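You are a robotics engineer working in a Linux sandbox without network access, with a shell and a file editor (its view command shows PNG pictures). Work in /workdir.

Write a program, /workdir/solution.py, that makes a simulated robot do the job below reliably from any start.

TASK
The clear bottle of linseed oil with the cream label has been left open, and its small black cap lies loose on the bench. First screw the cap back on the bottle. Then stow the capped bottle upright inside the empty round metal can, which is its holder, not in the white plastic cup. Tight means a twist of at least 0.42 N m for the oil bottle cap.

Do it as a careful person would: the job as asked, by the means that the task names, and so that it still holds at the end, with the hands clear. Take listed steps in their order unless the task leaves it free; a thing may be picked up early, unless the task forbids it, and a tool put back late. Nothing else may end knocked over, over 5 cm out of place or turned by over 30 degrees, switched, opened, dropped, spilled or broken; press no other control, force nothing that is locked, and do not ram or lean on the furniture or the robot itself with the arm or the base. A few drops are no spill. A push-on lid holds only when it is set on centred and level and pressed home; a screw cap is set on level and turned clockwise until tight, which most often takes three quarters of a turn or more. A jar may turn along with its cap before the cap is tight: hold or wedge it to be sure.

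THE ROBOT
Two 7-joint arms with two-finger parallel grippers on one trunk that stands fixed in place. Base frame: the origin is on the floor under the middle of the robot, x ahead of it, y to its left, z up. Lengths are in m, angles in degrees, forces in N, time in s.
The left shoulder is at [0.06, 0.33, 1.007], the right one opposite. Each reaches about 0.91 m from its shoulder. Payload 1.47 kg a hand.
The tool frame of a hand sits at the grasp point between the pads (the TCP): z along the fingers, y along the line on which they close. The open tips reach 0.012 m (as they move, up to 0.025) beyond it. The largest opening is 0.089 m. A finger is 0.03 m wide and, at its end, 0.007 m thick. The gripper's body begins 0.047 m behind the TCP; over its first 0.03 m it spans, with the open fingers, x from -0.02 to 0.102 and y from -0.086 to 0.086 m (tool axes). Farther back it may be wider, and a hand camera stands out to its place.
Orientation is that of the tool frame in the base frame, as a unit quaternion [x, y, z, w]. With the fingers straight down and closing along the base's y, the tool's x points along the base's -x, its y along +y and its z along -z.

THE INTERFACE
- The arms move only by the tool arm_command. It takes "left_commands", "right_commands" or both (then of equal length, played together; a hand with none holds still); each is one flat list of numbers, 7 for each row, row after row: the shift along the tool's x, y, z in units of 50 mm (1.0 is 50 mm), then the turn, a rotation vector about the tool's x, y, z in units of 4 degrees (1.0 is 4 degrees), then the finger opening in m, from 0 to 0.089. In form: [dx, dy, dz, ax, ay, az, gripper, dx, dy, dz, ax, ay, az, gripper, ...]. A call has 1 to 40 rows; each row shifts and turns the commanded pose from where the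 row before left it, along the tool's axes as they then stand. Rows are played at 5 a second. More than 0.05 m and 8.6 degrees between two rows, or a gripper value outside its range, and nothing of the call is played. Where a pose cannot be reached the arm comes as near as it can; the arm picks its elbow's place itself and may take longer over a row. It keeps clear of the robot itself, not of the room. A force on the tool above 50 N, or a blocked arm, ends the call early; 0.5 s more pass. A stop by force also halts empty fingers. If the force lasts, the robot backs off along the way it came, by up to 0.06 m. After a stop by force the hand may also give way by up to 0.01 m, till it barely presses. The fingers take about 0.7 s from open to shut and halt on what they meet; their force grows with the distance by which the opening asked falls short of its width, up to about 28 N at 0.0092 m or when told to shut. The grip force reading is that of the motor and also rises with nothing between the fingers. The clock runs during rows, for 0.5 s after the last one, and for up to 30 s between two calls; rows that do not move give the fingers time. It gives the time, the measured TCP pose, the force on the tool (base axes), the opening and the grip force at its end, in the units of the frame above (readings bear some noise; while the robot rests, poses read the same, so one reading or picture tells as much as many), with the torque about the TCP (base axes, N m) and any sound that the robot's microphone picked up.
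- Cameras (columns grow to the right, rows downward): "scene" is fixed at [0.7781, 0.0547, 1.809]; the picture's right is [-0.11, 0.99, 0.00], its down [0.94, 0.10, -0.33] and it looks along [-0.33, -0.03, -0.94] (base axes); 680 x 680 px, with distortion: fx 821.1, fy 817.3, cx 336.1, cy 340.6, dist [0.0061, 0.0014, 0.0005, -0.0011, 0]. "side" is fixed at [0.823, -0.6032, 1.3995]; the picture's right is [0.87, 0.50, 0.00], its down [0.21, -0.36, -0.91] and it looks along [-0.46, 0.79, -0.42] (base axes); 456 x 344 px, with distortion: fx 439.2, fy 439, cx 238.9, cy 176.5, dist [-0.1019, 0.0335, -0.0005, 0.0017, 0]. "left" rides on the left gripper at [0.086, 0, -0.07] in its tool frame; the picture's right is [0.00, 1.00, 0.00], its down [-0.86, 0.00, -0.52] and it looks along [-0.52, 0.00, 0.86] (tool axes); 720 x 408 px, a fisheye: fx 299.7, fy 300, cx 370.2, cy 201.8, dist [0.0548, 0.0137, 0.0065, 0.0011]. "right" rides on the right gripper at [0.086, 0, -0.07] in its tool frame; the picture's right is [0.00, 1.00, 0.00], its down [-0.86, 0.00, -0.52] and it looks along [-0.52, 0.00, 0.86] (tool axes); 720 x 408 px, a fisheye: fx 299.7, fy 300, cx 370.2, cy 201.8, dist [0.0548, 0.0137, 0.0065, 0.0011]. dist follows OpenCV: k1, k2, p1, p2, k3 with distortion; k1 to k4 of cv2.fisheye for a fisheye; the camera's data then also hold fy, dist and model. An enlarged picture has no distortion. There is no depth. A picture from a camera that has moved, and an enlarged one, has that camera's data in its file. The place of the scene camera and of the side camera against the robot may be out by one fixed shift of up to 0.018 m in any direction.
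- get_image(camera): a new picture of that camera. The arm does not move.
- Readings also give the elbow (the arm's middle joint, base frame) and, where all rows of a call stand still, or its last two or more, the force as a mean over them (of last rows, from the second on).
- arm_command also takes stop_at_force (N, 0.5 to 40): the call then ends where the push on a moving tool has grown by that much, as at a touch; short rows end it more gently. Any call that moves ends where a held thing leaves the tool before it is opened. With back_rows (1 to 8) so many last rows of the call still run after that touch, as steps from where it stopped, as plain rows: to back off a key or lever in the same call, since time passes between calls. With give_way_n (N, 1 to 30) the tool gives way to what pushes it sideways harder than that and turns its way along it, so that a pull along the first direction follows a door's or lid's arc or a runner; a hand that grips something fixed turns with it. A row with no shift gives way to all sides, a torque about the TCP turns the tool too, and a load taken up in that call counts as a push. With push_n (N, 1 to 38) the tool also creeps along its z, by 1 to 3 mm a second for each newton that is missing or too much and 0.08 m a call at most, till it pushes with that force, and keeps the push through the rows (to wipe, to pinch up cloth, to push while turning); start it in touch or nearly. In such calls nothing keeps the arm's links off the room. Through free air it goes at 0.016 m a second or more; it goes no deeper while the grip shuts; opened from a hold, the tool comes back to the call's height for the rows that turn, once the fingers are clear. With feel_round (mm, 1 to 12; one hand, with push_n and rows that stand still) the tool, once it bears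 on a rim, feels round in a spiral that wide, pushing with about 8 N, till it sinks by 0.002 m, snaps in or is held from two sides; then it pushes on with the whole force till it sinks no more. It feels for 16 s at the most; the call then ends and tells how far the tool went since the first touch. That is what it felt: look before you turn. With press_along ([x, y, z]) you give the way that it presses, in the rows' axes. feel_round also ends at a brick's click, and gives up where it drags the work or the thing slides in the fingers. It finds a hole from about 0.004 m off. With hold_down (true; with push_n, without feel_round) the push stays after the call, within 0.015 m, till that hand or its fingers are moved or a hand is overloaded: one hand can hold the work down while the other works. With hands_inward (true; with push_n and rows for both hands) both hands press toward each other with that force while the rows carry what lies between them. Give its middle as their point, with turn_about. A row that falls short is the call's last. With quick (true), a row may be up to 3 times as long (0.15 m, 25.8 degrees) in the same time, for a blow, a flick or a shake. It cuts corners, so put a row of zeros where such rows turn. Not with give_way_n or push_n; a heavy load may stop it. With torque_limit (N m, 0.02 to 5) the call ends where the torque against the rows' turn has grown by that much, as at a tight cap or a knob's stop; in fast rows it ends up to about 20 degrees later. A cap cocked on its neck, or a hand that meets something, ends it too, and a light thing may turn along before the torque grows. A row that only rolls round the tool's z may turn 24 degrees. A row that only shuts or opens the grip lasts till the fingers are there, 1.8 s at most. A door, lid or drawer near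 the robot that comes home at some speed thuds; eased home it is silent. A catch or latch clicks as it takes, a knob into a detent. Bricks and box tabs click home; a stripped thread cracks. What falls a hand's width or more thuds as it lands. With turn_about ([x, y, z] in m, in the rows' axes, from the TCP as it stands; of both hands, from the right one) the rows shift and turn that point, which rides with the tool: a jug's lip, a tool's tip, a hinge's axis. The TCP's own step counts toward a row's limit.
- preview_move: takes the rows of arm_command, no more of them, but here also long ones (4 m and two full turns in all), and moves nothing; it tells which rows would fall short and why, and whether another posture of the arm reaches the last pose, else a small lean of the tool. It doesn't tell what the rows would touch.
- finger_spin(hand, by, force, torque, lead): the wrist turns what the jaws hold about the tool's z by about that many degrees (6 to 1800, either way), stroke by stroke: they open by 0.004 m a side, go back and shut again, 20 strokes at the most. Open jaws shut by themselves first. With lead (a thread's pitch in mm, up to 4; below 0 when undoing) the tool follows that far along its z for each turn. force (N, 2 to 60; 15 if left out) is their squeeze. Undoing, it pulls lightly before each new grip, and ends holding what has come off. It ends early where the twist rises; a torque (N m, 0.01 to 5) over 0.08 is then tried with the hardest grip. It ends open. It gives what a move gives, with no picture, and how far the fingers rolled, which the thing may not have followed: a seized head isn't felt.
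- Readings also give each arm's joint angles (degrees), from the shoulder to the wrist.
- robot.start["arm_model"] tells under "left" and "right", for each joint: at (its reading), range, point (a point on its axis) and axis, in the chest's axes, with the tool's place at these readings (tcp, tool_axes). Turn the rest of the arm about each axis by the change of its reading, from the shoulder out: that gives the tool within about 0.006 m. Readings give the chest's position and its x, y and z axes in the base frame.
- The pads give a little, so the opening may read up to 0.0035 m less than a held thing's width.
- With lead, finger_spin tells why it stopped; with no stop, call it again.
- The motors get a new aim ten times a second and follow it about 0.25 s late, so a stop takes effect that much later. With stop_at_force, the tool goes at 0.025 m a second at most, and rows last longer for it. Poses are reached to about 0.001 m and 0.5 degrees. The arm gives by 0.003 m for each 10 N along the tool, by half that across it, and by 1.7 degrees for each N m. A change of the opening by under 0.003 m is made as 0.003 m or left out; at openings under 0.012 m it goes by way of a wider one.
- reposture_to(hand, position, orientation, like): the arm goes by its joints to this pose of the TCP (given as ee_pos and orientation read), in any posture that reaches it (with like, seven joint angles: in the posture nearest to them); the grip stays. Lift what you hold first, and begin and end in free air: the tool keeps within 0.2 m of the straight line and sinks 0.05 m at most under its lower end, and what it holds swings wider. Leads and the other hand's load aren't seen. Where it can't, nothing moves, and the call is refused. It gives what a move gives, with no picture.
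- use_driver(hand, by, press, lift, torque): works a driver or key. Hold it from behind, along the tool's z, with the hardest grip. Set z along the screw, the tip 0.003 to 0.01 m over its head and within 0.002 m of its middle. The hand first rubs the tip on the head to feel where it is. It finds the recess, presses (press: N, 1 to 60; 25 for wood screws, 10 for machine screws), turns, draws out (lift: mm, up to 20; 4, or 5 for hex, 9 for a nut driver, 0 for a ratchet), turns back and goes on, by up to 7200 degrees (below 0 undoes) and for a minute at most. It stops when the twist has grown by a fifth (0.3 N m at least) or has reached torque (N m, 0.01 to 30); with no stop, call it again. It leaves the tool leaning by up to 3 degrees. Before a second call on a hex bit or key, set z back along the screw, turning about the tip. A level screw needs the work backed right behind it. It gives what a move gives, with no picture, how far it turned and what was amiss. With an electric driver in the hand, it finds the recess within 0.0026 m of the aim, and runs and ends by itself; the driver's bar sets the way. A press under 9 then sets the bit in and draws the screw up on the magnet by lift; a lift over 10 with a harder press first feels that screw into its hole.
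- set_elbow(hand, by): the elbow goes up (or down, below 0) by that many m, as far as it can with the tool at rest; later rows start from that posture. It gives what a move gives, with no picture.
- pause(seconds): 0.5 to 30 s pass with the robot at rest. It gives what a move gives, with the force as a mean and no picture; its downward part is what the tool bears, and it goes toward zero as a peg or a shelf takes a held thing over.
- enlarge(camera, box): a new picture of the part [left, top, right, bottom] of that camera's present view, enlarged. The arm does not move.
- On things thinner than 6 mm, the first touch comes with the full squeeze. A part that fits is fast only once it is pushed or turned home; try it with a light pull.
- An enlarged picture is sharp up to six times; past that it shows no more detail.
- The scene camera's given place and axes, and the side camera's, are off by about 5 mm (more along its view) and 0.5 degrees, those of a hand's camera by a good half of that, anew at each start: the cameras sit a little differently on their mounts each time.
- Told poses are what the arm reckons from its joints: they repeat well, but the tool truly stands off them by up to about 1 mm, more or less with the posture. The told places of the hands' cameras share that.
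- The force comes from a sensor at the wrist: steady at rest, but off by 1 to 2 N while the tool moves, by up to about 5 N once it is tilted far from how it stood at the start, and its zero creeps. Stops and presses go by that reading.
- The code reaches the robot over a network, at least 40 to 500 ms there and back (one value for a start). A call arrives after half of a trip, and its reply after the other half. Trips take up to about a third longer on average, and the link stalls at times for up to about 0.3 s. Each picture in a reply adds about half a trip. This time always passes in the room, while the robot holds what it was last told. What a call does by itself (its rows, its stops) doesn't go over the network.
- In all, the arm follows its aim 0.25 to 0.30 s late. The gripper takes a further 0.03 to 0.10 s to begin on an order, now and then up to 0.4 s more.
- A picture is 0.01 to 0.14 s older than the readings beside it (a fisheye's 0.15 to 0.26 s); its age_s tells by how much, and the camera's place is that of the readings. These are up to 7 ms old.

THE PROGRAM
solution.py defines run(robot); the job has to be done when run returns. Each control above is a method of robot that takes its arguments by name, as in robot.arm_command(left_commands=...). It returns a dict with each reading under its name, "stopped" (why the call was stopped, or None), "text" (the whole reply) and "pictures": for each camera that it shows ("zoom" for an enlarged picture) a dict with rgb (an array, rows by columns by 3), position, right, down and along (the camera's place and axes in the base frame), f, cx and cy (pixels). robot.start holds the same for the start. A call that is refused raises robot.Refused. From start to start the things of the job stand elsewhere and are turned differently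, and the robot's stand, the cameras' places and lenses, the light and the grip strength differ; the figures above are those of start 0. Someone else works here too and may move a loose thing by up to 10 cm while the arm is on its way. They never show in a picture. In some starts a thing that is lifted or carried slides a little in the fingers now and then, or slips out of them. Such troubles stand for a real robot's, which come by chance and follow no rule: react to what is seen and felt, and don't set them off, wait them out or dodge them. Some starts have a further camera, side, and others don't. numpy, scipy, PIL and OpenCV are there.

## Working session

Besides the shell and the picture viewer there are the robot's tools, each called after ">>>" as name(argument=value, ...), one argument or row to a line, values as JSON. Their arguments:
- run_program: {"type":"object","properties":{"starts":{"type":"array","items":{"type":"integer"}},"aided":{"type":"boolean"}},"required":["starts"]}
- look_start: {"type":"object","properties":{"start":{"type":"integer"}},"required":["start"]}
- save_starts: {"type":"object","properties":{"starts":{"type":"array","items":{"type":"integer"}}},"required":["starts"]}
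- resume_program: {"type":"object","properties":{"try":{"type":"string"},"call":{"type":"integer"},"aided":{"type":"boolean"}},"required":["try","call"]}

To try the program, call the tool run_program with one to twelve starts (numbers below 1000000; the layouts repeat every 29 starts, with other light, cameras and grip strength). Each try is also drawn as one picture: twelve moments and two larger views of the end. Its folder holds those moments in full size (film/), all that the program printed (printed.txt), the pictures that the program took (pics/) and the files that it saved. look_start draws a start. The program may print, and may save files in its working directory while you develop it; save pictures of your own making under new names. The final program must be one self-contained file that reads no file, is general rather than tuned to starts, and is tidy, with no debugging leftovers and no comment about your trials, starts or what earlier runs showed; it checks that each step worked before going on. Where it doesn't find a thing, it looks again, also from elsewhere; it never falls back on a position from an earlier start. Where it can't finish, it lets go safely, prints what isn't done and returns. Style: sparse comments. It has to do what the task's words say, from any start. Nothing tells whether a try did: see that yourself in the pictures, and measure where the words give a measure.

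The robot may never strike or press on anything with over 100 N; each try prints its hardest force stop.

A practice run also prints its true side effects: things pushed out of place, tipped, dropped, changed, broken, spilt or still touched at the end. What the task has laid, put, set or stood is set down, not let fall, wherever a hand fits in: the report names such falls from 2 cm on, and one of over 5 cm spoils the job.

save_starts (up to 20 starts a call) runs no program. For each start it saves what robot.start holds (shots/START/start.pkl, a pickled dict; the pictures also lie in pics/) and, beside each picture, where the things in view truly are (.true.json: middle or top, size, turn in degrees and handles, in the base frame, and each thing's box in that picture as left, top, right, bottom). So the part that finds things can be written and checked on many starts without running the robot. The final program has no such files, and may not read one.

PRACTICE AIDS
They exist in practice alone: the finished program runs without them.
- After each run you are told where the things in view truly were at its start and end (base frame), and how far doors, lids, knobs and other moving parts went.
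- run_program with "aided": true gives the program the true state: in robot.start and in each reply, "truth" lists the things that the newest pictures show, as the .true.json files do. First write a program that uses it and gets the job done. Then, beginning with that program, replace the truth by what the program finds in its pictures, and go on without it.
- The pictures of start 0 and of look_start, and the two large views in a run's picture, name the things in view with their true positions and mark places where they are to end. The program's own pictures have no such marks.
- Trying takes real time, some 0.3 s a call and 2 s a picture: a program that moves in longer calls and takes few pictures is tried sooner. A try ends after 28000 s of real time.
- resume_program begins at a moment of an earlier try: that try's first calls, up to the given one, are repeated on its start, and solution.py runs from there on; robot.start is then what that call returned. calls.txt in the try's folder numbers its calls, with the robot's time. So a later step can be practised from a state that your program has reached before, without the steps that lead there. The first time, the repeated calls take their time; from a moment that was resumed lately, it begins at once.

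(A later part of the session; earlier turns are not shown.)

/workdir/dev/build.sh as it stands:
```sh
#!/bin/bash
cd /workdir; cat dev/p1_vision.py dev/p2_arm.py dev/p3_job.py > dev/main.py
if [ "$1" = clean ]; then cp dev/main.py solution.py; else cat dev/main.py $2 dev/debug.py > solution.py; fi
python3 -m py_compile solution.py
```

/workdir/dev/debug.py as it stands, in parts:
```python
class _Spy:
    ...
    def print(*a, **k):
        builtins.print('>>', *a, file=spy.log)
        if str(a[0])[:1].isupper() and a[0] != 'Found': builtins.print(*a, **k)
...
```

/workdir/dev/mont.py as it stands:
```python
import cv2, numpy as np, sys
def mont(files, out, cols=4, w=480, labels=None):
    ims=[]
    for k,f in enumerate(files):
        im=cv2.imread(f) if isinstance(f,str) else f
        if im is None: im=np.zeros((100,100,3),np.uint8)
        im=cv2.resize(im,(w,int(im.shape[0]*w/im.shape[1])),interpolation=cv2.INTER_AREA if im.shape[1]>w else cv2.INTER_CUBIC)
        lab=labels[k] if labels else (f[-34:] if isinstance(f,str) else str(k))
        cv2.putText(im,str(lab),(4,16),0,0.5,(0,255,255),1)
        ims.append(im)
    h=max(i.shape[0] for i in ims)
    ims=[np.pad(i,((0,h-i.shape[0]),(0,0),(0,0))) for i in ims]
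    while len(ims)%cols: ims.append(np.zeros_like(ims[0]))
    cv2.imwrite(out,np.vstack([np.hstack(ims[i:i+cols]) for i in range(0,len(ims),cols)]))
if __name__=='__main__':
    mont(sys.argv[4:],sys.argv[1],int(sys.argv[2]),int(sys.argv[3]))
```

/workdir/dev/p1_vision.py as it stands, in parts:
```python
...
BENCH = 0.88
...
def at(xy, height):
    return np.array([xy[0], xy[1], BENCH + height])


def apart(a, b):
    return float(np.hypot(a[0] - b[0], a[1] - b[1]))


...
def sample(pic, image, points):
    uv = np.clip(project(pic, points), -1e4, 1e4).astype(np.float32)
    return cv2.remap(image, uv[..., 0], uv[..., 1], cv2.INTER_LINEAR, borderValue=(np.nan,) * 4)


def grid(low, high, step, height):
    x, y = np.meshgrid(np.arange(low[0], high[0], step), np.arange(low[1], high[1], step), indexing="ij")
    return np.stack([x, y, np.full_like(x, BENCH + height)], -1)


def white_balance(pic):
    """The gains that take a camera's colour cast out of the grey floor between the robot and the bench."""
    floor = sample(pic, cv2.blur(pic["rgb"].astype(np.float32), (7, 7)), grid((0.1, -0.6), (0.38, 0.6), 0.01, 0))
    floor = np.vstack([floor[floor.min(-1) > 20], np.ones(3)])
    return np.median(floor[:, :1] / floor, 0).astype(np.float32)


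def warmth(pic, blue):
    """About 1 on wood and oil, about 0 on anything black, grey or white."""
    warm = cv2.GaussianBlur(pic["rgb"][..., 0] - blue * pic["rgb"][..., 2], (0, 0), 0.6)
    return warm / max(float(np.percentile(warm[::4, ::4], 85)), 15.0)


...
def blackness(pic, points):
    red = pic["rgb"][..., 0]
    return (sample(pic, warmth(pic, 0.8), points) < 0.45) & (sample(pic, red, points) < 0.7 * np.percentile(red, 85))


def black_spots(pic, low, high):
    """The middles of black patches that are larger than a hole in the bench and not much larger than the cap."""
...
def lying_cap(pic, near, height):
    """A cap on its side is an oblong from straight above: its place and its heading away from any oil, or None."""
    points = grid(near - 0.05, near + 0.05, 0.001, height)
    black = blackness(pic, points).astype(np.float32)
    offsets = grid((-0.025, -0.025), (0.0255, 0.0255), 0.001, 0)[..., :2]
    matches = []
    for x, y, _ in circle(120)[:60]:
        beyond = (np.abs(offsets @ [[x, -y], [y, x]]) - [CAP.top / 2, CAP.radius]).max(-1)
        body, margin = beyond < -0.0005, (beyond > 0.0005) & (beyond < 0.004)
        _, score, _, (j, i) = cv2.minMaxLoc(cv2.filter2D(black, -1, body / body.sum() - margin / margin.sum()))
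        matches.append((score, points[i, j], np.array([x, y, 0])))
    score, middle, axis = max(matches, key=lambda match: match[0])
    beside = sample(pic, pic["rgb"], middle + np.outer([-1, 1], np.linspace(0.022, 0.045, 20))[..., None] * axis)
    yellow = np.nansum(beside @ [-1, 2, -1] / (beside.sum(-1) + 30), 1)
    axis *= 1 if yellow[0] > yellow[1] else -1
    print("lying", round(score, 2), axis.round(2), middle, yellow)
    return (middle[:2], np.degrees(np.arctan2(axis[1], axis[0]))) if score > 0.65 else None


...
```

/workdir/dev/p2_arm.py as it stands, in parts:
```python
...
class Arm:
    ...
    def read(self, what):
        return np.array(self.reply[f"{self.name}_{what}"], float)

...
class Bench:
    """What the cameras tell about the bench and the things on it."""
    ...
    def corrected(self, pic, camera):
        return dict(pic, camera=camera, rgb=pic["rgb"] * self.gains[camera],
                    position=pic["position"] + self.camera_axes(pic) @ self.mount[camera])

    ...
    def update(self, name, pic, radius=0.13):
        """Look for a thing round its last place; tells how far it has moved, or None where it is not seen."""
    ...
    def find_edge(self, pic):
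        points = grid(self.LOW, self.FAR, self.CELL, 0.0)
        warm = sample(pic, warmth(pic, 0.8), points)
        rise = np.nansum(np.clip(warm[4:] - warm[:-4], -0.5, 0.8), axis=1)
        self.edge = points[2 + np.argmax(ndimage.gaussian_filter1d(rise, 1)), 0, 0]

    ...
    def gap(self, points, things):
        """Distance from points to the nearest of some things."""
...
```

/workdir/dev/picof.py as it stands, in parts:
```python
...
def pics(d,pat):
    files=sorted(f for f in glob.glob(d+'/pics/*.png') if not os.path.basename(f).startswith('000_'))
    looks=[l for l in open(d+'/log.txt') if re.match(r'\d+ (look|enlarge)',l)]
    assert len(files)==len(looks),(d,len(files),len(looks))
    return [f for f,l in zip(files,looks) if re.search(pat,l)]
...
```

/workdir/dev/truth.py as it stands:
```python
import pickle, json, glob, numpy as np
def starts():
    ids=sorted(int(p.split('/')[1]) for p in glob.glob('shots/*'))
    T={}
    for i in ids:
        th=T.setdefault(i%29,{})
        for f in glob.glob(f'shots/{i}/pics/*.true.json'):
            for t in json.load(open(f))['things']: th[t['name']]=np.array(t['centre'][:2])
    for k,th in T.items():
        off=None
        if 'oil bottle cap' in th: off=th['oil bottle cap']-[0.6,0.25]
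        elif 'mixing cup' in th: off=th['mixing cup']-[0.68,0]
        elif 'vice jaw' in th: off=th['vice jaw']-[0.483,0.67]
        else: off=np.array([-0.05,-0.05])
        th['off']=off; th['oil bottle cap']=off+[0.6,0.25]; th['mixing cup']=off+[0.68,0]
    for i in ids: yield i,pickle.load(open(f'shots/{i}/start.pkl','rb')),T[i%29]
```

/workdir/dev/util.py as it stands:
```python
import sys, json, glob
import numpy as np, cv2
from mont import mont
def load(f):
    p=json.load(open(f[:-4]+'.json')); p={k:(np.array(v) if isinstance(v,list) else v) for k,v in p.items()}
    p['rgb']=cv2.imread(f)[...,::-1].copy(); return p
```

```bash
cd /workdir; grep -h ">> lying" runs/035_start*/log.txt | awk '$3>0.6' | cut -c1-130 | sort | uniq | head -60; grep -h "turned" runs/035*/log.txt
```

```text
>> lying 0.61 [-0.74 -0.67 -0.  ] [ 1.0418959  -0.48584858  0.9094    ] [-0.10164407 -0.04339799]
>> lying 0.61 [-0.74 -0.67 -0.  ] [ 1.04336986 -0.53439726  0.9094    ] [-0.09980222 -0.01680814]
>> lying 0.62 [-0. -1. -0.] [0.88517 0.31743 0.9094 ] [-0.3450402  0.       ]
>> lying 0.63 [-0. -1. -0.] [0.54104396 0.50052747 0.9094    ] [-0.0899716  -0.03407333]
>> lying 0.63 [-0.05 -1.   -0.  ] [0.53220197 0.44660099 0.9094    ] [-0.1901355  0.       ]
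>> lying 0.63 [-0.84 -0.54 -0.  ] [ 0.99178723 -0.53549645  0.9094    ] [-0.13975535 -0.05884788]
>> lying 0.64 [-0.84 -0.54 -0.  ] [ 0.99133871 -0.53558065  0.9094    ] [-0.12235771 -0.07710008]
>> lying 0.64 [-0.84 -0.54 -0.  ] [ 0.99273684 -0.53715038  0.9094    ] [-0.12532247 -0.07392865]
>> lying 0.64 [-0.84 -0.54 -0.  ] [ 0.99324503 -0.53763576  0.9094    ] [-0.13495236 -0.06799924]
>> lying 0.64 [-0.84 -0.54 -0.  ] [ 0.99324887 -0.53781448  0.9094    ] [-0.09357318 -0.05935878]
>> lying 0.64 [-0.84 -0.54 -0.  ] [ 0.99331222 -0.53739819  0.9094    ] [-0.1175722  -0.04908041]
>> lying 0.64 [-0.84 -0.54 -0.  ] [ 0.99409804 -0.53906863  0.9094    ] [-0.10139576 -0.06530164]
>> lying 0.65 [-0.05 -1.   -0.  ] [ 0.83894 -0.55172  0.9094 ] [0.06204755 2.09051637]
>> lying 0.65 [-0.05 -1.   -0.  ] [0.53282927 0.44688618 0.9094    ] [-0.15090284  0.        ]
>> lying 0.65 [-0.84 -0.54 -0.  ] [ 0.99305587 -0.53706704  0.9094    ] [-0.12111176 -0.07960129]
>> lying 0.65 [-0.99 -0.1  -0.  ] [ 1.03658015 -0.51272519  0.9094    ] [-0.06778558  0.        ]
>> lying 0.66 [-0.05 -1.   -0.  ] [ 0.83938182 -0.55265455  0.9094    ] [0.02063409 2.22808565]
>> lying 0.66 [-0.05 -1.   -0.  ] [0.53591111 0.20403333 0.9094    ] [-0.02470523  0.        ]
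>> lying 0.66 [-0.84 -0.54 -0.  ] [ 0.99278947 -0.53633918  0.9094    ] [-0.13866667 -0.0745802 ]
>> lying 0.66 [-0.84 -0.54 -0.  ] [ 0.99295 -0.53705  0.9094 ] [-0.09835686 -0.04979088]
>> lying 0.69 [-1. -0. -0.] [0.48265753 0.21587671 0.9094    ] [-0.18732889  0.        ]
>> lying 0.76 [0. 1. 0.] [0.53917391 0.50191304 0.9094    ] [-0.02327919 -0.08330644]
>> lying 0.77 [0. 1. 0.] [ 0.84079602 -0.58744279  0.9094    ] [1.62357761 0.        ]
>> lying 0.78 [-1.   -0.05 -0.  ] [0.48436164 0.20827671 0.9094    ] [-0.10669162 -0.10519554]
>> lying 0.79 [-0.05 -1.   -0.  ] [0.53450588 0.44762941 0.9094    ] [-0.08657917  0.        ]
>> lying 0.79 [0. 1. 0.] [ 0.84023256 -0.58541085  0.9094    ] [2.03281302 0.        ]
>> lying 0.81 [-1. -0. -0.] [0.53102326 0.45290698 0.9094    ] [-0.13354826  0.        ]
>> lying 0.83 [0. 1. 0.] [ 0.83956198 -0.58585124  0.9094    ] [1.94156048 0.        ]
>> lying 0.84 [-1. -0. -0.] [0.53078481 0.4536962  0.9094    ] [-0.14336245  0.        ]
>> lying 0.87 [0.97 0.26 0.  ] [0.70138278 0.11278469 0.9094    ] [ 0.72239778 -0.08307553]
>> lying 0.9 [ 0.1  -0.99 -0.  ] [ 0.54741096 -0.14178082  0.9094    ] [-0.1390701  0.6316029]
>> lying 0.91 [ 0.1  -0.99 -0.  ] [ 0.54730137 -0.14078082  0.9094    ] [-0.13558888  0.59754808]
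>> lying 0.91 [ 0.1  -0.99 -0.  ] [ 0.54732432 -0.14164865  0.9094    ] [-0.10959122  0.63796876]
>> lying 0.91 [ 0.16 -0.99 -0.  ] [ 0.54740541 -0.14164865  0.9094    ] [-0.11963528  0.65035159]
>> lying 0.92 [ 0.1  -0.99 -0.  ] [ 0.54748649 -0.14164865  0.9094    ] [-0.11912143  0.62829463]
>> turned 263.26339990772624
>> turned 264.36094977496225
>> turned 261.11417969324503
>> turned 263.80602006731147
>> turned 263.8097395854235
>> turned 262.2874500873555
```

```bash
cd /workdir; cat dev/picof.py; for r in runs/035_start{31,236,48}; do grep -n -B1 "lying 0.78\|lying 0.84\|lying 0.79 \[-0.05" $r/log.txt | cut -c1-100; done
```

```text
import sys,re,glob,os
def pics(d,pat):
    files=sorted(f for f in glob.glob(d+'/pics/*.png') if not os.path.basename(f).startswith('000_'))
    looks=[l for l in open(d+'/log.txt') if re.match(r'\d+ (look|enlarge)',l)]
    assert len(files)==len(looks),(d,len(files),len(looks))
    return [f for f,l in zip(files,looks) if re.search(pat,l)]
if __name__=='__main__':
    for d in sys.argv[2:]: print(*pics(d,sys.argv[1]))
1764-1501 enlarge<find_fallen<locate<search<survey left
1765:>> lying 0.78 [-1.   -0.05 -0.  ] [0.48436164 0.20827671 0.9094    ] [-0.10669162 -0.10519554]
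1447-1233 enlarge<find_fallen<locate<search<survey left
1448:>> lying 0.79 [-0.05 -1.   -0.  ] [0.53450588 0.44762941 0.9094    ] [-0.08657917  0.        ]
--
2030-1739 enlarge<find_fallen<locate<search<survey left
2031:>> lying 0.84 [-1. -0. -0.] [0.53078481 0.4536962  0.9094    ] [-0.14336245  0.        ]
```

```bash
cd /workdir; sed -i "s/(look|enlarge)/(look|enlarge|truth)/" dev/picof.py; rm -f /tmp/m.png; python3 dev/mont.py /tmp/m.png 3 420 $(python3 dev/picof.py '^1501 ' runs/035_start31) $(python3 dev/picof.py '^(1233|1739) ' runs/035_start236)
```

```text
(no output)
```

View /tmp/m.png

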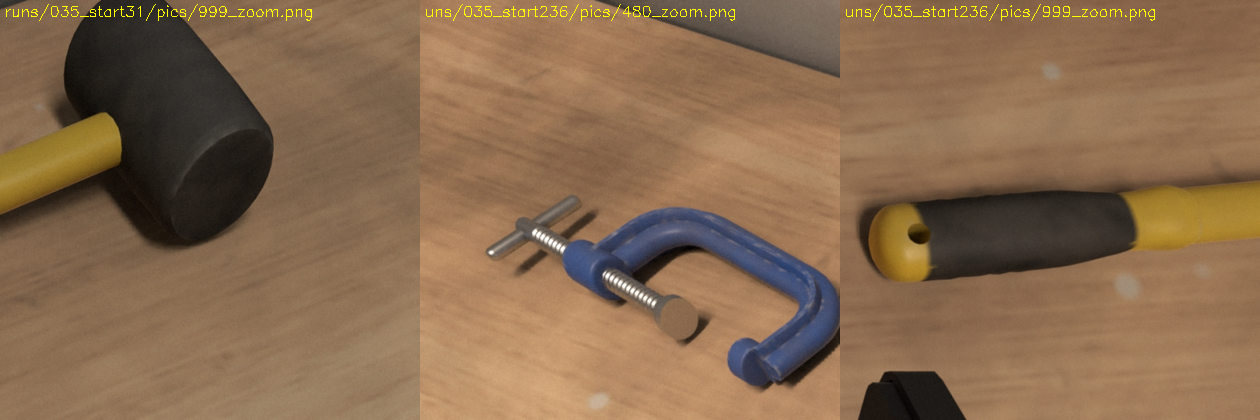

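```bash
cd /workdir; sed -i "s/files=sorted(f for f in glob.glob(d+'\/pics\/\*.png') if not os.path.basename(f).startswith('000_'))/files=sorted((f for f in glob.glob(d+'\/pics\/*.png') if not os.path.basename(f).startswith('000_')),key=lambda f:int(os.path.basename(f).split('_')[0]))/" dev/picof.py; rm -f /tmp/m.png; python3 dev/mont.py /tmp/m.png 3 420 $(python3 dev/picof.py '^1501 ' runs/035_start31) $(python3 dev/picof.py '^(1233|1739) ' runs/035_start236)
```

```text
(no output)
```

View /tmp/m.png

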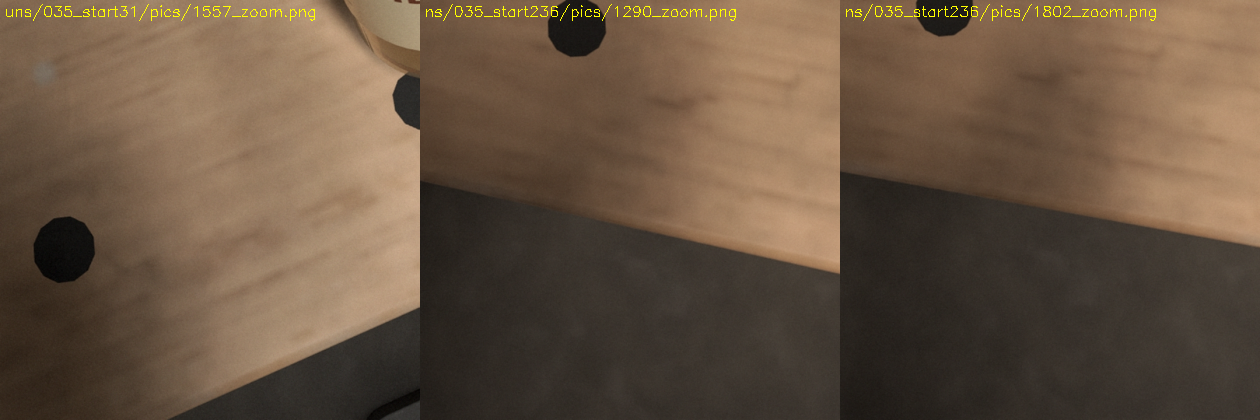

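```bash
cd /workdir; python3 - <<'EOF'
p='dev/p1_vision.py'; s=open(p).read()
s=s.replace('''    red = pic["rgb"][..., 0]
    return (sample(pic, warmth(pic, 0.8), points) < 0.45) & (sample(pic, red, points) < 0.7 * np.percentile(red, 85))
''','''    red, _, blue = np.moveaxis(sample(pic, cv2.GaussianBlur(pic["rgb"], (0, 0), 0.8), points), -1, 0)
    return (blue + 5 > 0.78 * red) & (red < 0.7 * np.percentile(pic["rgb"][..., 0], 85))
''')
s=s.replace('''    points = grid(near - 0.05, near + 0.05, 0.001, height)
''','''    points = grid(near - 0.06, near + 0.06, 0.001, height)
''')
s=s.replace('''        _, score, _, (j, i) = cv2.minMaxLoc(cv2.filter2D(black, -1, body / body.sum() - margin / margin.sum()))
        matches.append((score, points[i, j], np.array([x, y, 0])))
''','''        pattern = np.float32(body / body.sum() - margin / margin.sum())
        _, score, _, (j, i) = cv2.minMaxLoc(cv2.matchTemplate(black, pattern, cv2.TM_CCORR))
        matches.append((score, points[i + 25, j + 25], np.array([x, y, 0])))
''')
open(p,'w').write(s)
EOF
dev/build.sh dbg
cat > dev/t_lying.py <<'EOF'
import sys,re,glob,io,contextlib
sys.path.insert(0,'/workdir/dev')
import main
from main import *
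from util import load
from picof import pics
from multiprocessing import Pool
def one(d):
    out=[]
    L=open(d+'/log.txt').read().split('\n')
    g={c:white_balance(load(glob.glob(d+f'/pics/000_{c}.png')[0])) for c in ('scene','left','right')}
    idx=[i for i,l in enumerate(L) if re.match(r'\d+ enlarge<find_fallen',l)]
    F=pics(d,r'enlarge<find_fallen')
    for i,f in zip(idx,F):
        cam=L[i].split()[-1]; p=load(f); p['rgb']=p['rgb']*g[cam]
        near=(p['position']+p['along']*(BENCH-p['position'][2])/p['along'][2])[:2]
        o=io.StringIO()
        with contextlib.redirect_stdout(o): lying_cap(p,near,0.017 if '033' in d else 0.0294)
        if float(o.getvalue().split()[1])>0.55 or '033' in d: out.append(f"{f} | {L[i+1][9:14]} | {o.getvalue().strip()}")
    for f in pics(d,r'look<survey'):
        p=load(f); p['rgb']=p['rgb']*g['scene']
        e=[float(l.split('} ')[1].split()[0]) for l in L if l.startswith('>> found')][0]
        out.append(f"   {f} {np.round(black_spots(p,np.array([e+0.004,-0.8]),Bench.FAR),3).tolist()}")
    return '\n'.join(out)
if __name__=='__main__':
    cv2.setNumThreads(1)
    with Pool(4) as p: print('\n'.join(p.map(one,sorted(glob.glob('runs/03[35]_*')))))
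EOF
python3 dev/t_lying.py | cut -c1-190
```

```text
runs/033_start117/pics/081_zoom.png | 0.76  | lying 0.0 [-1. -0. -0.] [0.66644919 0.23409327 0.897     ] [-0.00321361  0.        ]
runs/033_start117/pics/318_zoom.png | 0.75  | lying 0.0 [-1. -0. -0.] [0.64078977 0.27460598 0.897     ] [-0.07408949  0.        ]
   runs/033_start117/pics/009_scene.png [[0.613, 0.149], [0.802, 0.01], [0.862, 0.022], [0.941, -0.249]]
   runs/033_start117/pics/054_scene.png [[0.587, 0.278], [0.802, 0.011], [0.861, 0.02], [0.941, -0.249]]
   runs/033_start117/pics/197_scene.png [[0.582, 0.321], [0.803, 0.009], [0.862, 0.022], [0.941, -0.248]]
   runs/033_start117/pics/294_scene.png [[0.566, 0.309], [0.802, 0.01], [0.862, 0.023], [0.941, -0.249]]
runs/033_start243/pics/068_zoom.png | 0.89  | lying 0.0 [1. 0. 0.] [0.59925074 0.18041744 0.897     ] [0.02763681 0.        ]
runs/033_start243/pics/341_zoom.png | 0.4 [ | lying 0.0 [-0.59 -0.81 -0.  ] [0.56470117 0.04779329 0.897     ] [0. 0.]
runs/033_start243/pics/351_zoom.png | 0.91  | lying 0.0 [ 0.71 -0.71 -0.  ] [0.64505779 0.28022363 0.897     ] [0. 0.]
   runs/033_start243/pics/009_scene.png [[0.443, -0.405], [0.628, 0.074]]
   runs/033_start243/pics/050_scene.png [[0.444, -0.405], [0.517, 0.253], [0.629, 0.072]]
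   runs/033_start243/pics/187_scene.png [[0.628, 0.074]]
   runs/033_start243/pics/301_scene.png [[0.443, -0.404], [0.629, 0.072]]
runs/033_start5/pics/076_zoom.png | 0.79  | lying 0.0 [-1. -0. -0.] [0.60370456 0.23649896 0.897     ] [-0.01462522  0.        ]
   runs/033_start5/pics/009_scene.png [[0.492, 0.344], [0.492, 0.464], [0.558, 0.215]]
   runs/033_start5/pics/056_scene.png [[0.492, 0.344], [0.492, 0.464], [0.532, 0.297]]
   runs/033_start5/pics/192_scene.png [[0.492, 0.344], [0.492, 0.464], [0.532, 0.314]]
   runs/033_start5/pics/286_scene.png [[0.49, 0.256], [0.492, 0.344], [0.492, 0.464]]
runs/033_start97/pics/074_zoom.png | 0.88  | lying 0.0 [-1. -0. -0.] [0.60114971 0.22584982 0.897     ] [-0.0051441  0.       ]
runs/033_start97/pics/307_zoom.png | 0.86  | lying 0.0 [-1. -0. -0.] [0.58463194 0.19925197 0.897     ] [-0.00744893  0.        ]
   runs/033_start97/pics/009_scene.png [[0.48, 0.376], [0.555, 0.249], [0.727, 0.182], [0.867, -0.556]]
   runs/033_start97/pics/053_scene.png [[0.48, 0.379], [0.518, 0.272], [0.525, 0.4], [0.727, 0.183], [0.867, -0.556]]
   runs/033_start97/pics/194_scene.png [[0.48, 0.375], [0.519, 0.266], [0.726, 0.183], [0.867, -0.556]]
   runs/033_start97/pics/287_scene.png [[0.48, 0.378], [0.502, 0.25], [0.725, 0.183], [0.867, -0.557]]
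runs/035_start236/pics/167_zoom.png | 0.6 [ | lying 0.61 [0. 1. 0.] [0.95510034 0.02121177 0.9094    ] [2.64754185 0.08910441]
runs/035_start236/pics/203_zoom.png | 0.6 [ | lying 0.65 [ 0.16 -0.99 -0.  ] [ 0.9719748  -0.54897084  0.9094    ] [0.        1.7069339]
runs/035_start236/pics/250_zoom.png | 0.5 [ | lying 0.57 [ 0.97 -0.26 -0.  ] [ 0.96760414 -0.59062982  0.9094    ] [-0.07241094  0.        ]
runs/035_start236/pics/362_zoom.png | 0.6 [ | lying 0.61 [0. 1. 0.] [0.95497404 0.02124694 0.9094    ] [2.62876882 0.07611716]
runs/035_start236/pics/395_zoom.png | 0.6 [ | lying 0.66 [ 0.31 -0.95 -0.  ] [ 0.96759505 -0.54947298  0.9094    ] [0. 0.]
runs/035_start236/pics/561_zoom.png | 0.59  | lying 0.62 [0. 1. 0.] [0.95376046 0.0216874  0.9094    ] [2.35912939 0.04472646]
runs/035_start236/pics/593_zoom.png | 0.6 [ | lying 0.67 [ 0.26 -0.97 -0.  ] [ 0.97096965 -0.54831359  0.9094    ] [0.         0.81693115]
runs/035_start236/pics/694_zoom.png | 0.6 [ | lying 0.61 [0. 1. 0.] [0.9538644  0.02110311 0.9094    ] [2.33542791 0.07815337]
runs/035_start236/pics/726_zoom.png | 0.61  | lying 0.66 [ 0.31 -0.95 -0.  ] [ 0.96807317 -0.54909804  0.9094    ] [0. 0.]
runs/035_start236/pics/901_zoom.png | 0.59  | lying 0.61 [0. 1. 0.] [0.9547014  0.02244556 0.9094    ] [2.37331353 0.15592215]
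runs/035_start236/pics/933_zoom.png | 0.6 [ | lying 0.64 [ 0.36 -0.93 -0.  ] [ 0.96948887 -0.54892242  0.9094    ] [0. 0.]
runs/035_start236/pics/1011_zoom.png | 0.6 [ | lying 0.6 [0. 1. 0.] [0.95479827 0.02256113 0.9094    ] [2.31602438 0.05291951]
runs/035_start236/pics/1083_zoom.png | 0.59  | lying 0.62 [0. 1. 0.] [0.95557982 0.02282202 0.9094    ] [2.65983466 0.11415311]
runs/035_start236/pics/1115_zoom.png | 0.6 [ | lying 0.68 [ 0.21 -0.98 -0.  ] [ 0.96839064 -0.54913309  0.9094    ] [0.         0.67893199]
runs/035_start236/pics/1213_zoom.png | 0.6 [ | lying 0.6 [0. 1. 0.] [0.95653323 0.02070124 0.9094    ] [2.98680118 0.12273881]
runs/035_start236/pics/1247_zoom.png | 0.6 [ | lying 0.69 [ 0.21 -0.98 -0.  ] [ 0.96715945 -0.55000527  0.9094    ] [0.         0.27290336]
runs/035_start236/pics/1345_zoom.png | 0.6 [ | lying 0.6 [0. 1. 0.] [0.95455625 0.02113456 0.9094    ] [2.46840366 0.17628331]
runs/035_start236/pics/1376_zoom.png | 0.6 [ | lying 0.67 [ 0.26 -0.97 -0.  ] [ 0.96746225 -0.54894531  0.9094    ] [0. 0.]
runs/035_start236/pics/1423_zoom.png | 0.51  | lying 0.57 [ 0.45 -0.89 -0.  ] [ 0.97103103 -0.59224222  0.9094    ] [0. 0.]
runs/035_start236/pics/1541_zoom.png | 0.6 [ | lying 0.61 [0. 1. 0.] [0.95478295 0.02086286 0.9094    ] [2.62031416 0.07695902]
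runs/035_start236/pics/1572_zoom.png | 0.6 [ | lying 0.69 [ 0.31 -0.95 -0.  ] [ 0.96933898 -0.54886184  0.9094    ] [0.         0.12986055]
runs/035_start236/pics/1725_zoom.png | 0.6 [ | lying 0.61 [0. 1. 0.] [0.95605168 0.0215175  0.9094    ] [3.00018813 0.13210089]
runs/035_start236/pics/1756_zoom.png | 0.6 [ | lying 0.66 [-0.45  0.89  0.  ] [ 0.96856    -0.54862279  0.9094    ] [0.01489329 0.        ]
   runs/035_start236/pics/009_scene.png [[0.59, 0.193], [0.774, -0.466], [0.812, 0.152], [0.867, 0.264]]
   runs/035_start236/pics/124_scene.png [[0.624, -0.026], [0.774, -0.466], [0.867, 0.264]]
   runs/035_start236/pics/321_scene.png [[0.623, -0.026], [0.774, -0.466], [0.868, 0.264]]
   runs/035_start236/pics/520_scene.png [[0.625, -0.025], [0.774, -0.466], [0.867, 0.264]]
   runs/035_start236/pics/654_scene.png [[0.623, -0.026], [0.774, -0.466], [0.867, 0.264]]
   runs/035_start236/pics/861_scene.png [[0.626, -0.024], [0.774, -0.466], [0.867, 0.264]]
   runs/035_start236/pics/971_scene.png [[0.625, -0.025], [0.774, -0.466], [0.867, 0.264]]
   runs/035_start236/pics/1043_scene.png [[0.624, -0.026], [0.774, -0.466], [0.867, 0.264]]
   runs/035_start236/pics/1173_scene.png [[0.774, -0.466], [0.867, 0.264]]
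   runs/035_start236/pics/1305_scene.png [[0.626, -0.026], [0.774, -0.466], [0.867, 0.264]]
   runs/035_start236/pics/1501_scene.png [[0.624, -0.025], [0.774, -0.466], [0.868, 0.263]]
   runs/035_start236/pics/1685_scene.png [[0.623, -0.025], [0.774, -0.466], [0.867, 0.264]]
runs/035_start31/pics/172_zoom.png | 0.64  | lying 0.58 [-0.84 -0.54 -0.  ] [ 1.0019921  -0.54171902  0.9094    ] [-0.12148795 -0.05277567]
runs/035_start31/pics/347_zoom.png | 0.64  | lying 0.58 [0.84 0.54 0.  ] [ 1.0022608  -0.54157832  0.9094    ] [-0.08988844 -0.10695857]
runs/035_start31/pics/509_zoom.png | 0.64  | lying 0.6 [-0.84 -0.54 -0.  ] [ 1.00055506 -0.53941476  0.9094    ] [-0.12189909 -0.06203822]
runs/035_start31/pics/606_zoom.png | 0.66  | lying 0.59 [0.84 0.54 0.  ] [ 1.00025362 -0.53909309  0.9094    ] [-0.08468336 -0.09854343]
runs/035_start31/pics/669_zoom.png | 0.66  | lying 0.59 [-0.84 -0.54 -0.  ] [ 0.99973348 -0.53798806  0.9094    ] [-0.09671846 -0.08887768]
runs/035_start31/pics/729_zoom.png | 0.64  | lying 0.59 [-0.84 -0.54 -0.  ] [ 0.99967127 -0.53835289  0.9094    ] [-0.08938496 -0.06304846]
runs/035_start31/pics/913_zoom.png | 0.64  | lying 0.59 [-0.87 -0.5  -0.  ] [ 1.00085552 -0.53938585  0.9094    ] [-0.098225   -0.07396124]
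runs/035_start31/pics/1098_zoom.png | 0.65  | lying 0.59 [-0.84 -0.54 -0.  ] [ 1.00067892 -0.53915686  0.9094    ] [-0.09495662 -0.07565612]
runs/035_start31/pics/1280_zoom.png | 0.65  | lying 0.6 [0.84 0.54 0.  ] [ 1.00013815 -0.53775925  0.9094    ] [-0.05319908 -0.08233191]
runs/035_start31/pics/1356_zoom.png | 0.64  | lying 0.59 [-0.84 -0.54 -0.  ] [ 1.00237156 -0.54135976  0.9094    ] [-0.0856087  -0.05455675]
runs/035_start31/pics/1536_zoom.png | 0.63  | lying 0.58 [0.84 0.54 0.  ] [ 1.00160413 -0.54065279  0.9094    ] [-0.0688013  -0.10994288]
   runs/035_start31/pics/009_scene.png [[0.484, 0.457], [0.542, -0.038], [0.55, 0.207], [0.829, 0.278], [0.837, 0.372]]
   runs/035_start31/pics/123_scene.png [[0.483, 0.456], [0.83, 0.277], [0.836, 0.371]]
   runs/035_start31/pics/300_scene.png [[0.483, 0.337], [0.484, 0.457], [0.83, 0.277], [0.837, 0.372]]
   runs/035_start31/pics/462_scene.png [[0.483, 0.337], [0.484, 0.457], [0.83, 0.277], [0.837, 0.372]]
   runs/035_start31/pics/545_scene.png [[0.484, 0.457], [0.61, 0.105], [0.83, 0.278], [0.837, 0.372]]
   runs/035_start31/pics/622_scene.png [[0.485, 0.343], [0.483, 0.456], [0.607, 0.101], [0.83, 0.278], [0.836, 0.371]]
   runs/035_start31/pics/683_scene.png [[0.542, -0.039], [0.608, 0.101], [0.83, 0.278], [0.836, 0.371]]
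   runs/035_start31/pics/867_scene.png [[0.483, 0.457], [0.607, 0.102], [0.83, 0.277], [0.836, 0.371]]
   runs/035_start31/pics/1052_scene.png [[0.483, 0.337], [0.484, 0.457], [0.544, -0.041], [0.607, 0.102], [0.83, 0.278], [0.837, 0.372]]
   runs/035_start31/pics/1234_scene.png [[0.484, 0.457], [0.542, -0.038], [0.607, 0.101], [0.83, 0.278], [0.837, 0.371]]
   runs/035_start31/pics/1296_scene.png [[0.483, 0.338], [0.484, 0.456], [0.606, 0.101], [0.83, 0.278], [0.837, 0.371]]
   runs/035_start31/pics/1476_scene.png [[0.483, 0.337], [0.542, -0.038], [0.607, 0.102], [0.83, 0.277], [0.837, 0.371]]
   runs/035_start35/pics/009_scene.png [[0.48, 0.331], [0.48, 0.448], [0.548, 0.201]]
   runs/035_start35/pics/117_scene.png [[0.48, 0.331], [0.48, 0.448]]
   runs/035_start35/pics/131_scene.png [[0.48, 0.33], [0.48, 0.448], [0.547, -0.139], [1.044, 0.099]]
   runs/035_start35/pics/161_scene.png [[0.481, 0.332], [0.48, 0.448], [0.547, -0.139], [1.044, 0.104]]
   runs/035_start35/pics/191_scene.png [[0.48, 0.33], [0.48, 0.448], [0.548, -0.139]]
   runs/035_start35/pics/221_scene.png [[0.48, 0.331], [0.481, 0.448], [0.547, -0.139], [1.044, 0.098]]
   runs/035_start35/pics/251_scene.png [[0.479, 0.33], [0.48, 0.448], [0.547, -0.139]]
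runs/035_start48/pics/246_zoom.png | 0.6 [ | lying 0.56 [ 0.36 -0.93 -0.  ] [ 0.96952602 -0.50302429  0.9094    ] [0.0452074  0.12426601]
runs/035_start48/pics/406_zoom.png | 0.6 [ | lying 0.57 [ 0.16 -0.99 -0.  ] [ 0.96843168 -0.50502198  0.9094    ] [-0.006411    1.43666125]
runs/035_start48/pics/567_zoom.png | 0.6 [ | lying 0.57 [ 0.16 -0.99 -0.  ] [ 0.9696205  -0.50424109  0.9094    ] [0.04003428 1.4453551 ]
runs/035_start48/pics/1015_zoom.png | 0.59  | lying 0.57 [ 0.16 -0.99 -0.  ] [ 0.96828284 -0.50459262  0.9094    ] [0.05557311 1.28875085]
runs/035_start48/pics/1160_zoom.png | 0.6 [ | lying 0.58 [ 0.16 -0.99 -0.  ] [ 0.96918332 -0.50516686  0.9094    ] [1.19104068e-03 1.53508762e+00]
runs/035_start48/pics/1272_zoom.png | 0.61  | lying 0.65 [ 0.1  -0.99 -0.  ] [ 0.96891482 -0.50571857  0.9094    ] [0.02701396 1.57866355]
   runs/035_start48/pics/009_scene.png [[0.521, 0.385], [0.592, 0.256], [0.834, 0.167], [0.873, 0.172]]
   runs/035_start48/pics/123_scene.png [[0.518, 0.029], [0.521, 0.384]]
   runs/035_start48/pics/138_scene.png [[0.521, 0.384], [0.665, 0.097], [1.011, 0.492]]
   runs/035_start48/pics/297_scene.png [[0.521, 0.384]]
   runs/035_start48/pics/456_scene.png [[0.521, 0.386]]
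   runs/035_start48/pics/648_scene.png [[0.521, 0.384], [0.663, 0.085]]
   runs/035_start48/pics/694_scene.png [[0.521, 0.384], [0.662, 0.086]]
   runs/035_start48/pics/760_scene.png [[0.521, 0.384], [0.663, 0.085]]
   runs/035_start48/pics/870_scene.png [[0.521, 0.385]]
   runs/035_start48/pics/919_scene.png [[0.521, 0.384]]
   runs/035_start48/pics/1064_scene.png [[0.522, 0.387], [0.662, 0.086]]
   runs/035_start48/pics/1209_scene.png [[0.522, 0.387], [0.664, 0.077]]
   runs/035_start64/pics/009_scene.png [[0.481, 0.341], [0.547, 0.2]]
   runs/035_start64/pics/117_scene.png [[0.49, 0.344]]
   runs/035_start64/pics/235_scene.png [[0.482, 0.341]]
   runs/035_start64/pics/248_scene.png [[0.491, 0.345], [0.704, 0.114]]
   runs/035_start69/pics/009_scene.png [[0.477, 0.402], [0.545, 0.151], [0.904, -0.023]]
   runs/035_start69/pics/121_scene.png [[0.477, 0.402], [0.904, -0.023]]
   runs/035_start69/pics/136_scene.png [[0.477, 0.402], [0.904, -0.023]]
   runs/035_start69/pics/148_scene.png [[0.477, 0.402], [0.904, -0.023]]
   runs/035_start69/pics/160_scene.png [[0.477, 0.402], [0.904, -0.023]]
   runs/035_start69/pics/172_scene.png [[0.477, 0.402], [0.904, -0.023]]
   runs/035_start69/pics/184_scene.png [[0.477, 0.402], [0.904, -0.023]]
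   runs/035_start69/pics/196_scene.png [[0.477, 0.402], [0.904, -0.023]]
   runs/035_start69/pics/207_scene.png [[0.477, 0.402], [0.904, -0.023]]
   runs/035_start69/pics/218_scene.png [[0.477, 0.402], [0.904, -0.023]]
   runs/035_start69/pics/229_scene.png [[0.477, 0.402], [0.904, -0.023]]
   runs/035_start69/pics/240_scene.png [[0.477, 0.402], [0.904, -0.023]]
```

```bash
cd /workdir; python3 - <<'EOF'
p='dev/t_lying.py'; s=open(p).read()
s=s.replace("near=(p['position']+p['along']*(BENCH-p['position'][2])/p['along'][2])[:2]","h,w=p['rgb'].shape[:2]; ray=p['along']+p['right']*(w/2-p['cx'])/p['f']+p['down']*(h/2-p['cy'])/p['f']; near=(p['position']+ray*(BENCH-p['position'][2])/ray[2])[:2]\n        if near[0]>0.85: continue")
s=s.replace("for f in pics(d,r'look<survey'):","for f in []:")
open(p,'w').write(s)
EOF
python3 dev/t_lying.py | cut -c1-170
```

```text
runs/033_start117/pics/081_zoom.png | 0.76  | lying 0.7 [1. 0. 0.] [0.58046578 0.27184607 0.897     ] [-0.06687018 -0.10964064]
runs/033_start117/pics/318_zoom.png | 0.75  | lying 0.52 [-0.41  0.91  0.  ] [0.56364616 0.29815726 0.897     ] [-0.12250931 -0.12876995]
runs/033_start243/pics/068_zoom.png | 0.89  | lying 0.6 [-0.21  0.98  0.  ] [0.52694222 0.23045831 0.897     ] [-0.06186342 -0.07245939]
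runs/033_start243/pics/341_zoom.png | 0.4 [ | lying 0.38 [0.26 0.97 0.  ] [0.41238465 0.1228509  0.897     ] [0.06852776 0.03528851]
runs/033_start243/pics/351_zoom.png | 0.91  | lying 0.69 [-0.98  0.21  0.  ] [0.5348313 0.23592   0.897    ] [-0.05170526 -0.09185069]
runs/033_start5/pics/076_zoom.png | 0.79  | lying 0.63 [-1. -0. -0.] [0.51843802 0.27512618 0.897     ] [-0.178193   -0.13357412]
runs/033_start97/pics/074_zoom.png | 0.88  | lying 0.9 [-0.95 -0.31 -0.  ] [0.51376309 0.26800912 0.897     ] [-0.11054937 -0.10095322]
runs/033_start97/pics/307_zoom.png | 0.86  | lying 0.76 [-0.97 -0.26 -0.  ] [0.5037996  0.24413236 0.897     ] [-0.11327818 -0.06106646]

runs/035_start31/pics/326_zoom.png | 0.54  | lying 0.57 [ 0.97 -0.26 -0.  ] [0.82767725 0.34575628 0.9094    ] [-0.23239449 -0.07724846]
runs/035_start31/pics/594_zoom.png | 0.5 [ | lying 0.63 [1. 0. 0.] [0.53268757 0.09448574 0.9094    ] [ 0.21386555 -0.23718675]
runs/035_start31/pics/648_zoom.png | 0.53  | lying 0.56 [ 0.97 -0.26 -0.  ] [0.82704425 0.34532205 0.9094    ] [-0.2141785  -0.11330324]
runs/035_start31/pics/799_zoom.png | 0.44  | lying 0.58 [0.98 0.21 0.  ] [0.48054799 0.21723672 0.9094    ] [ 0.         -0.17735437]
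runs/035_start31/pics/820_zoom.png | 0.57  | lying 0.57 [0.41 0.91 0.  ] [0.51425139 0.1334979  0.9094    ] [ 0.03883825 -0.09549276]
runs/035_start31/pics/980_zoom.png | 0.44  | lying 0.6 [0.89 0.45 0.  ] [0.47935182 0.21756463 0.9094    ] [ 0.         -0.11657378]
runs/035_start31/pics/1167_zoom.png | 0.44  | lying 0.61 [0.95 0.31 0.  ] [0.47976052 0.21844834 0.9094    ] [ 0.         -0.16967473]
runs/035_start31/pics/1189_zoom.png | 0.53  | lying 0.56 [ 0.98 -0.21 -0.  ] [0.52990913 0.0946605  0.9094    ] [-0.27625369  0.05792981]
runs/035_start31/pics/1344_zoom.png | 0.49  | lying 0.62 [1. 0. 0.] [0.53361728 0.09394462 0.9094    ] [ 0.28005109 -0.22529389]
runs/035_start31/pics/1411_zoom.png | 0.44  | lying 0.62 [0.99 0.16 0.  ] [0.4813881  0.21755874 0.9094    ] [ 0.         -0.21475747]
runs/035_start31/pics/1524_zoom.png | 0.5 [ | lying 0.64 [1. 0. 0.] [0.53401559 0.09442694 0.9094    ] [ 0.20117054 -0.20550531]
runs/035_start35/pics/148_zoom.png | 0.9 [ | lying 0.58 [-0. -1. -0.] [ 0.54864221 -0.13849506  0.9094    ] [-0.14604909  0.59669927]
runs/035_start35/pics/178_zoom.png | 0.91  | lying 0.61 [-0. -1. -0.] [ 0.54934092 -0.13909215  0.9094    ] [-0.13278338  0.63257899]
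runs/035_start35/pics/208_zoom.png | 0.91  | lying 0.58 [ 0.16 -0.99 -0.  ] [ 0.5495223  -0.13794784  0.9094    ] [-0.13133701  0.59185895]
runs/035_start35/pics/238_zoom.png | 0.91  | lying 0.6 [ 0.16 -0.99 -0.  ] [ 0.54919326 -0.13844966  0.9094    ] [-0.14167979  0.62252806]
runs/035_start35/pics/268_zoom.png | 0.92  | lying 0.61 [ 0.16 -0.99 -0.  ] [ 0.55022726 -0.13828244  0.9094    ] [-0.10564364  0.56564126]
runs/035_start48/pics/498_zoom.png | 0.56  | lying 0.58 [ 0.26 -0.97 -0.  ] [ 0.6722143  -0.03216331  0.9094    ] [-0.15596754  0.17241793]
runs/035_start48/pics/733_zoom.png | 0.58  | lying 0.59 [ 0.36 -0.93 -0.  ] [ 0.67082157 -0.0319713   0.9094    ] [-0.13787443  0.26776832]
runs/035_start48/pics/799_zoom.png | 0.6 [ | lying 0.56 [ 0.36 -0.93 -0.  ] [ 0.6718751 -0.0318677  0.9094   ] [-0.05984851  0.18596607]
runs/035_start48/pics/958_zoom.png | 0.53  | lying 0.57 [ 0.41 -0.91 -0.  ] [ 0.67006831 -0.03229184  0.9094    ] [-0.10395539  0.21987164]
runs/035_start48/pics/1103_zoom.png | 0.56  | lying 0.56 [ 0.45 -0.89 -0.  ] [ 0.67095872 -0.03152923  0.9094    ] [-0.09782727  0.31418665]
runs/035_start64/pics/264_zoom.png | 0.87  | lying 0.82 [0.97 0.26 0.  ] [0.70268099 0.11151854 0.9094    ] [ 0.71179434 -0.0193682 ]
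```

```bash
cd /workdir; rm -f /tmp/m.png; python3 dev/mont.py /tmp/m.png 4 320 runs/033_start117/pics/{081,318}_zoom.png runs/033_start243/pics/{068,351}_zoom.png runs/033_start5/pics/076_zoom.png runs/033_start97/pics/307_zoom.png runs/035_start35/pics/148_zoom.png runs/035_start64/pics/264_zoom.png
```

```text
(no output)
```

View /tmp/m.png

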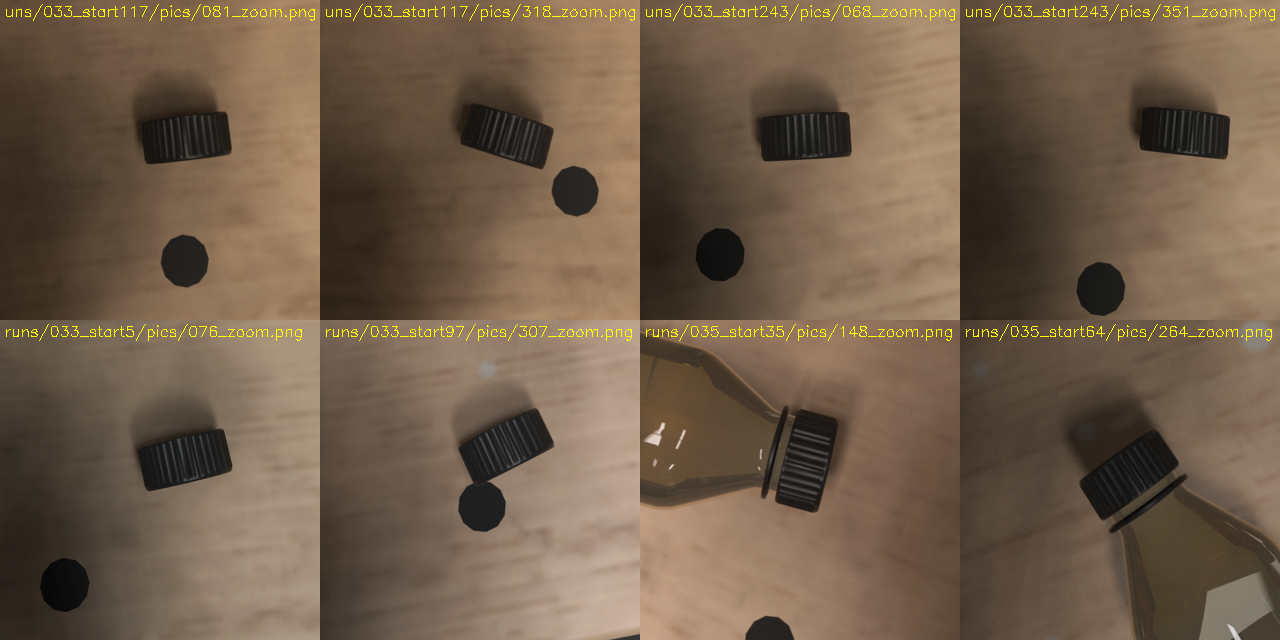

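```bash
cd /workdir; python3 - <<'EOF'
p='dev/p1_vision.py'; s=open(p).read()
s=s.replace('''    return (blue + 5 > 0.78 * red) & (red < 0.7 * np.percentile(pic["rgb"][..., 0], 85))
''','''    colour = (red - blue) / (red + 10)
    return (colour < 0.5 * np.nanmedian(colour)) & (red < 0.75 * np.nanmedian(red))
''')
open(p,'w').write(s)
EOF
dev/build.sh dbg; python3 dev/t_lying.py | cut -c1-170; cat > dev/t_spots.py <<'EOF'
import sys,os
sys.path.insert(0,'/workdir/dev')
from main import *
from truth import starts
from multiprocessing import Pool
class R:
    def __init__(s,st): s.start=st
def one(a):
    i,st,T=a
    b=Bench(R(st))
    pic=b.corrected(st['pictures']['scene'],'scene'); b.find_edge(pic)
    b.place.update(can=T['quench can'],cup=T['mixing cup'],bottle=T['linseed oil bottle'])
    sp=[x for x in black_spots(pic,np.array([b.edge+0.004,-0.45]),np.array([0.8,0.45])) if b.gap(at(x,0),b.place)>0]
    return i,any(apart(x,T['oil bottle cap'])<0.035 for x in sp),len(sp)
if __name__=='__main__':
    cv2.setNumThreads(1)
    with Pool(os.cpu_count()) as p: res=p.map(one,list(starts()))
    print('missed',[r[0] for r in res if not r[1]]); print(np.bincount([r[2] for r in res]))
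EOF
python3 dev/t_spots.py
```

```text
runs/033_start117/pics/081_zoom.png | 0.76  | lying 0.92 [-1. -0. -0.] [0.58146578 0.27184607 0.897     ] [-0.12222559 -0.10324374]
runs/033_start117/pics/318_zoom.png | 0.75  | lying 0.94 [-0.93  0.36  0.  ] [0.55764616 0.30315726 0.897     ] [-0.04901656 -0.10581015]
runs/033_start243/pics/068_zoom.png | 0.89  | lying 0.94 [-0.99  0.1   0.  ] [0.51894222 0.23645831 0.897     ] [-0.09235328 -0.14552706]
runs/033_start243/pics/341_zoom.png | 0.4 [ | lying 0.4 [0.16 0.99 0.  ] [0.41138465 0.1228509  0.897     ] [ 0.07768711 -0.02025319]
runs/033_start243/pics/351_zoom.png | 0.91  | lying 0.92 [-0.97  0.26  0.  ] [0.5358313 0.23692   0.897    ] [-0.0212511  -0.11237563]
runs/033_start5/pics/076_zoom.png | 0.79  | lying 0.96 [-0.99 -0.1  -0.  ] [0.51943802 0.27612618 0.897     ] [-0.17287258 -0.09773097]
runs/033_start97/pics/074_zoom.png | 0.88  | lying 0.94 [-0.95 -0.31 -0.  ] [0.51376309 0.26800912 0.897     ] [-0.11054937 -0.10095322]
runs/033_start97/pics/307_zoom.png | 0.86  | lying 0.88 [-0.97 -0.26 -0.  ] [0.5047996  0.24413236 0.897     ] [-0.11361987 -0.05883521]

runs/035_start31/pics/530_zoom.png | 0.69  | lying 0.59 [ 1.   -0.05 -0.  ] [0.42046027 0.20360434 0.9094    ] [-0.16781765  0.        ]
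runs/035_start35/pics/148_zoom.png | 0.9 [ | lying 0.93 [ 0.1  -0.99 -0.  ] [ 0.54864221 -0.13749506  0.9094    ] [-0.12427122  0.62474387]
runs/035_start35/pics/178_zoom.png | 0.91  | lying 0.94 [ 0.1  -0.99 -0.  ] [ 0.54834092 -0.13809215  0.9094    ] [-0.13087645  0.63647535]
runs/035_start35/pics/208_zoom.png | 0.91  | lying 0.92 [ 0.1  -0.99 -0.  ] [ 0.5485223  -0.13794784  0.9094    ] [-0.14446924  0.63425115]
runs/035_start35/pics/238_zoom.png | 0.91  | lying 0.94 [ 0.1  -0.99 -0.  ] [ 0.54819326 -0.13844966  0.9094    ] [-0.13566025  0.54088956]
runs/035_start35/pics/268_zoom.png | 0.92  | lying 0.94 [ 0.1  -0.99 -0.  ] [ 0.54822726 -0.13828244  0.9094    ] [-0.1192694  0.6007409]

runs/035_start64/pics/264_zoom.png | 0.87  | lying 0.93 [0.97 0.26 0.  ] [0.70168099 0.11151854 0.9094    ] [ 0.73543659 -0.09912323]

missed [37, 150, 179, 237]
[  3 142  14   1]
```

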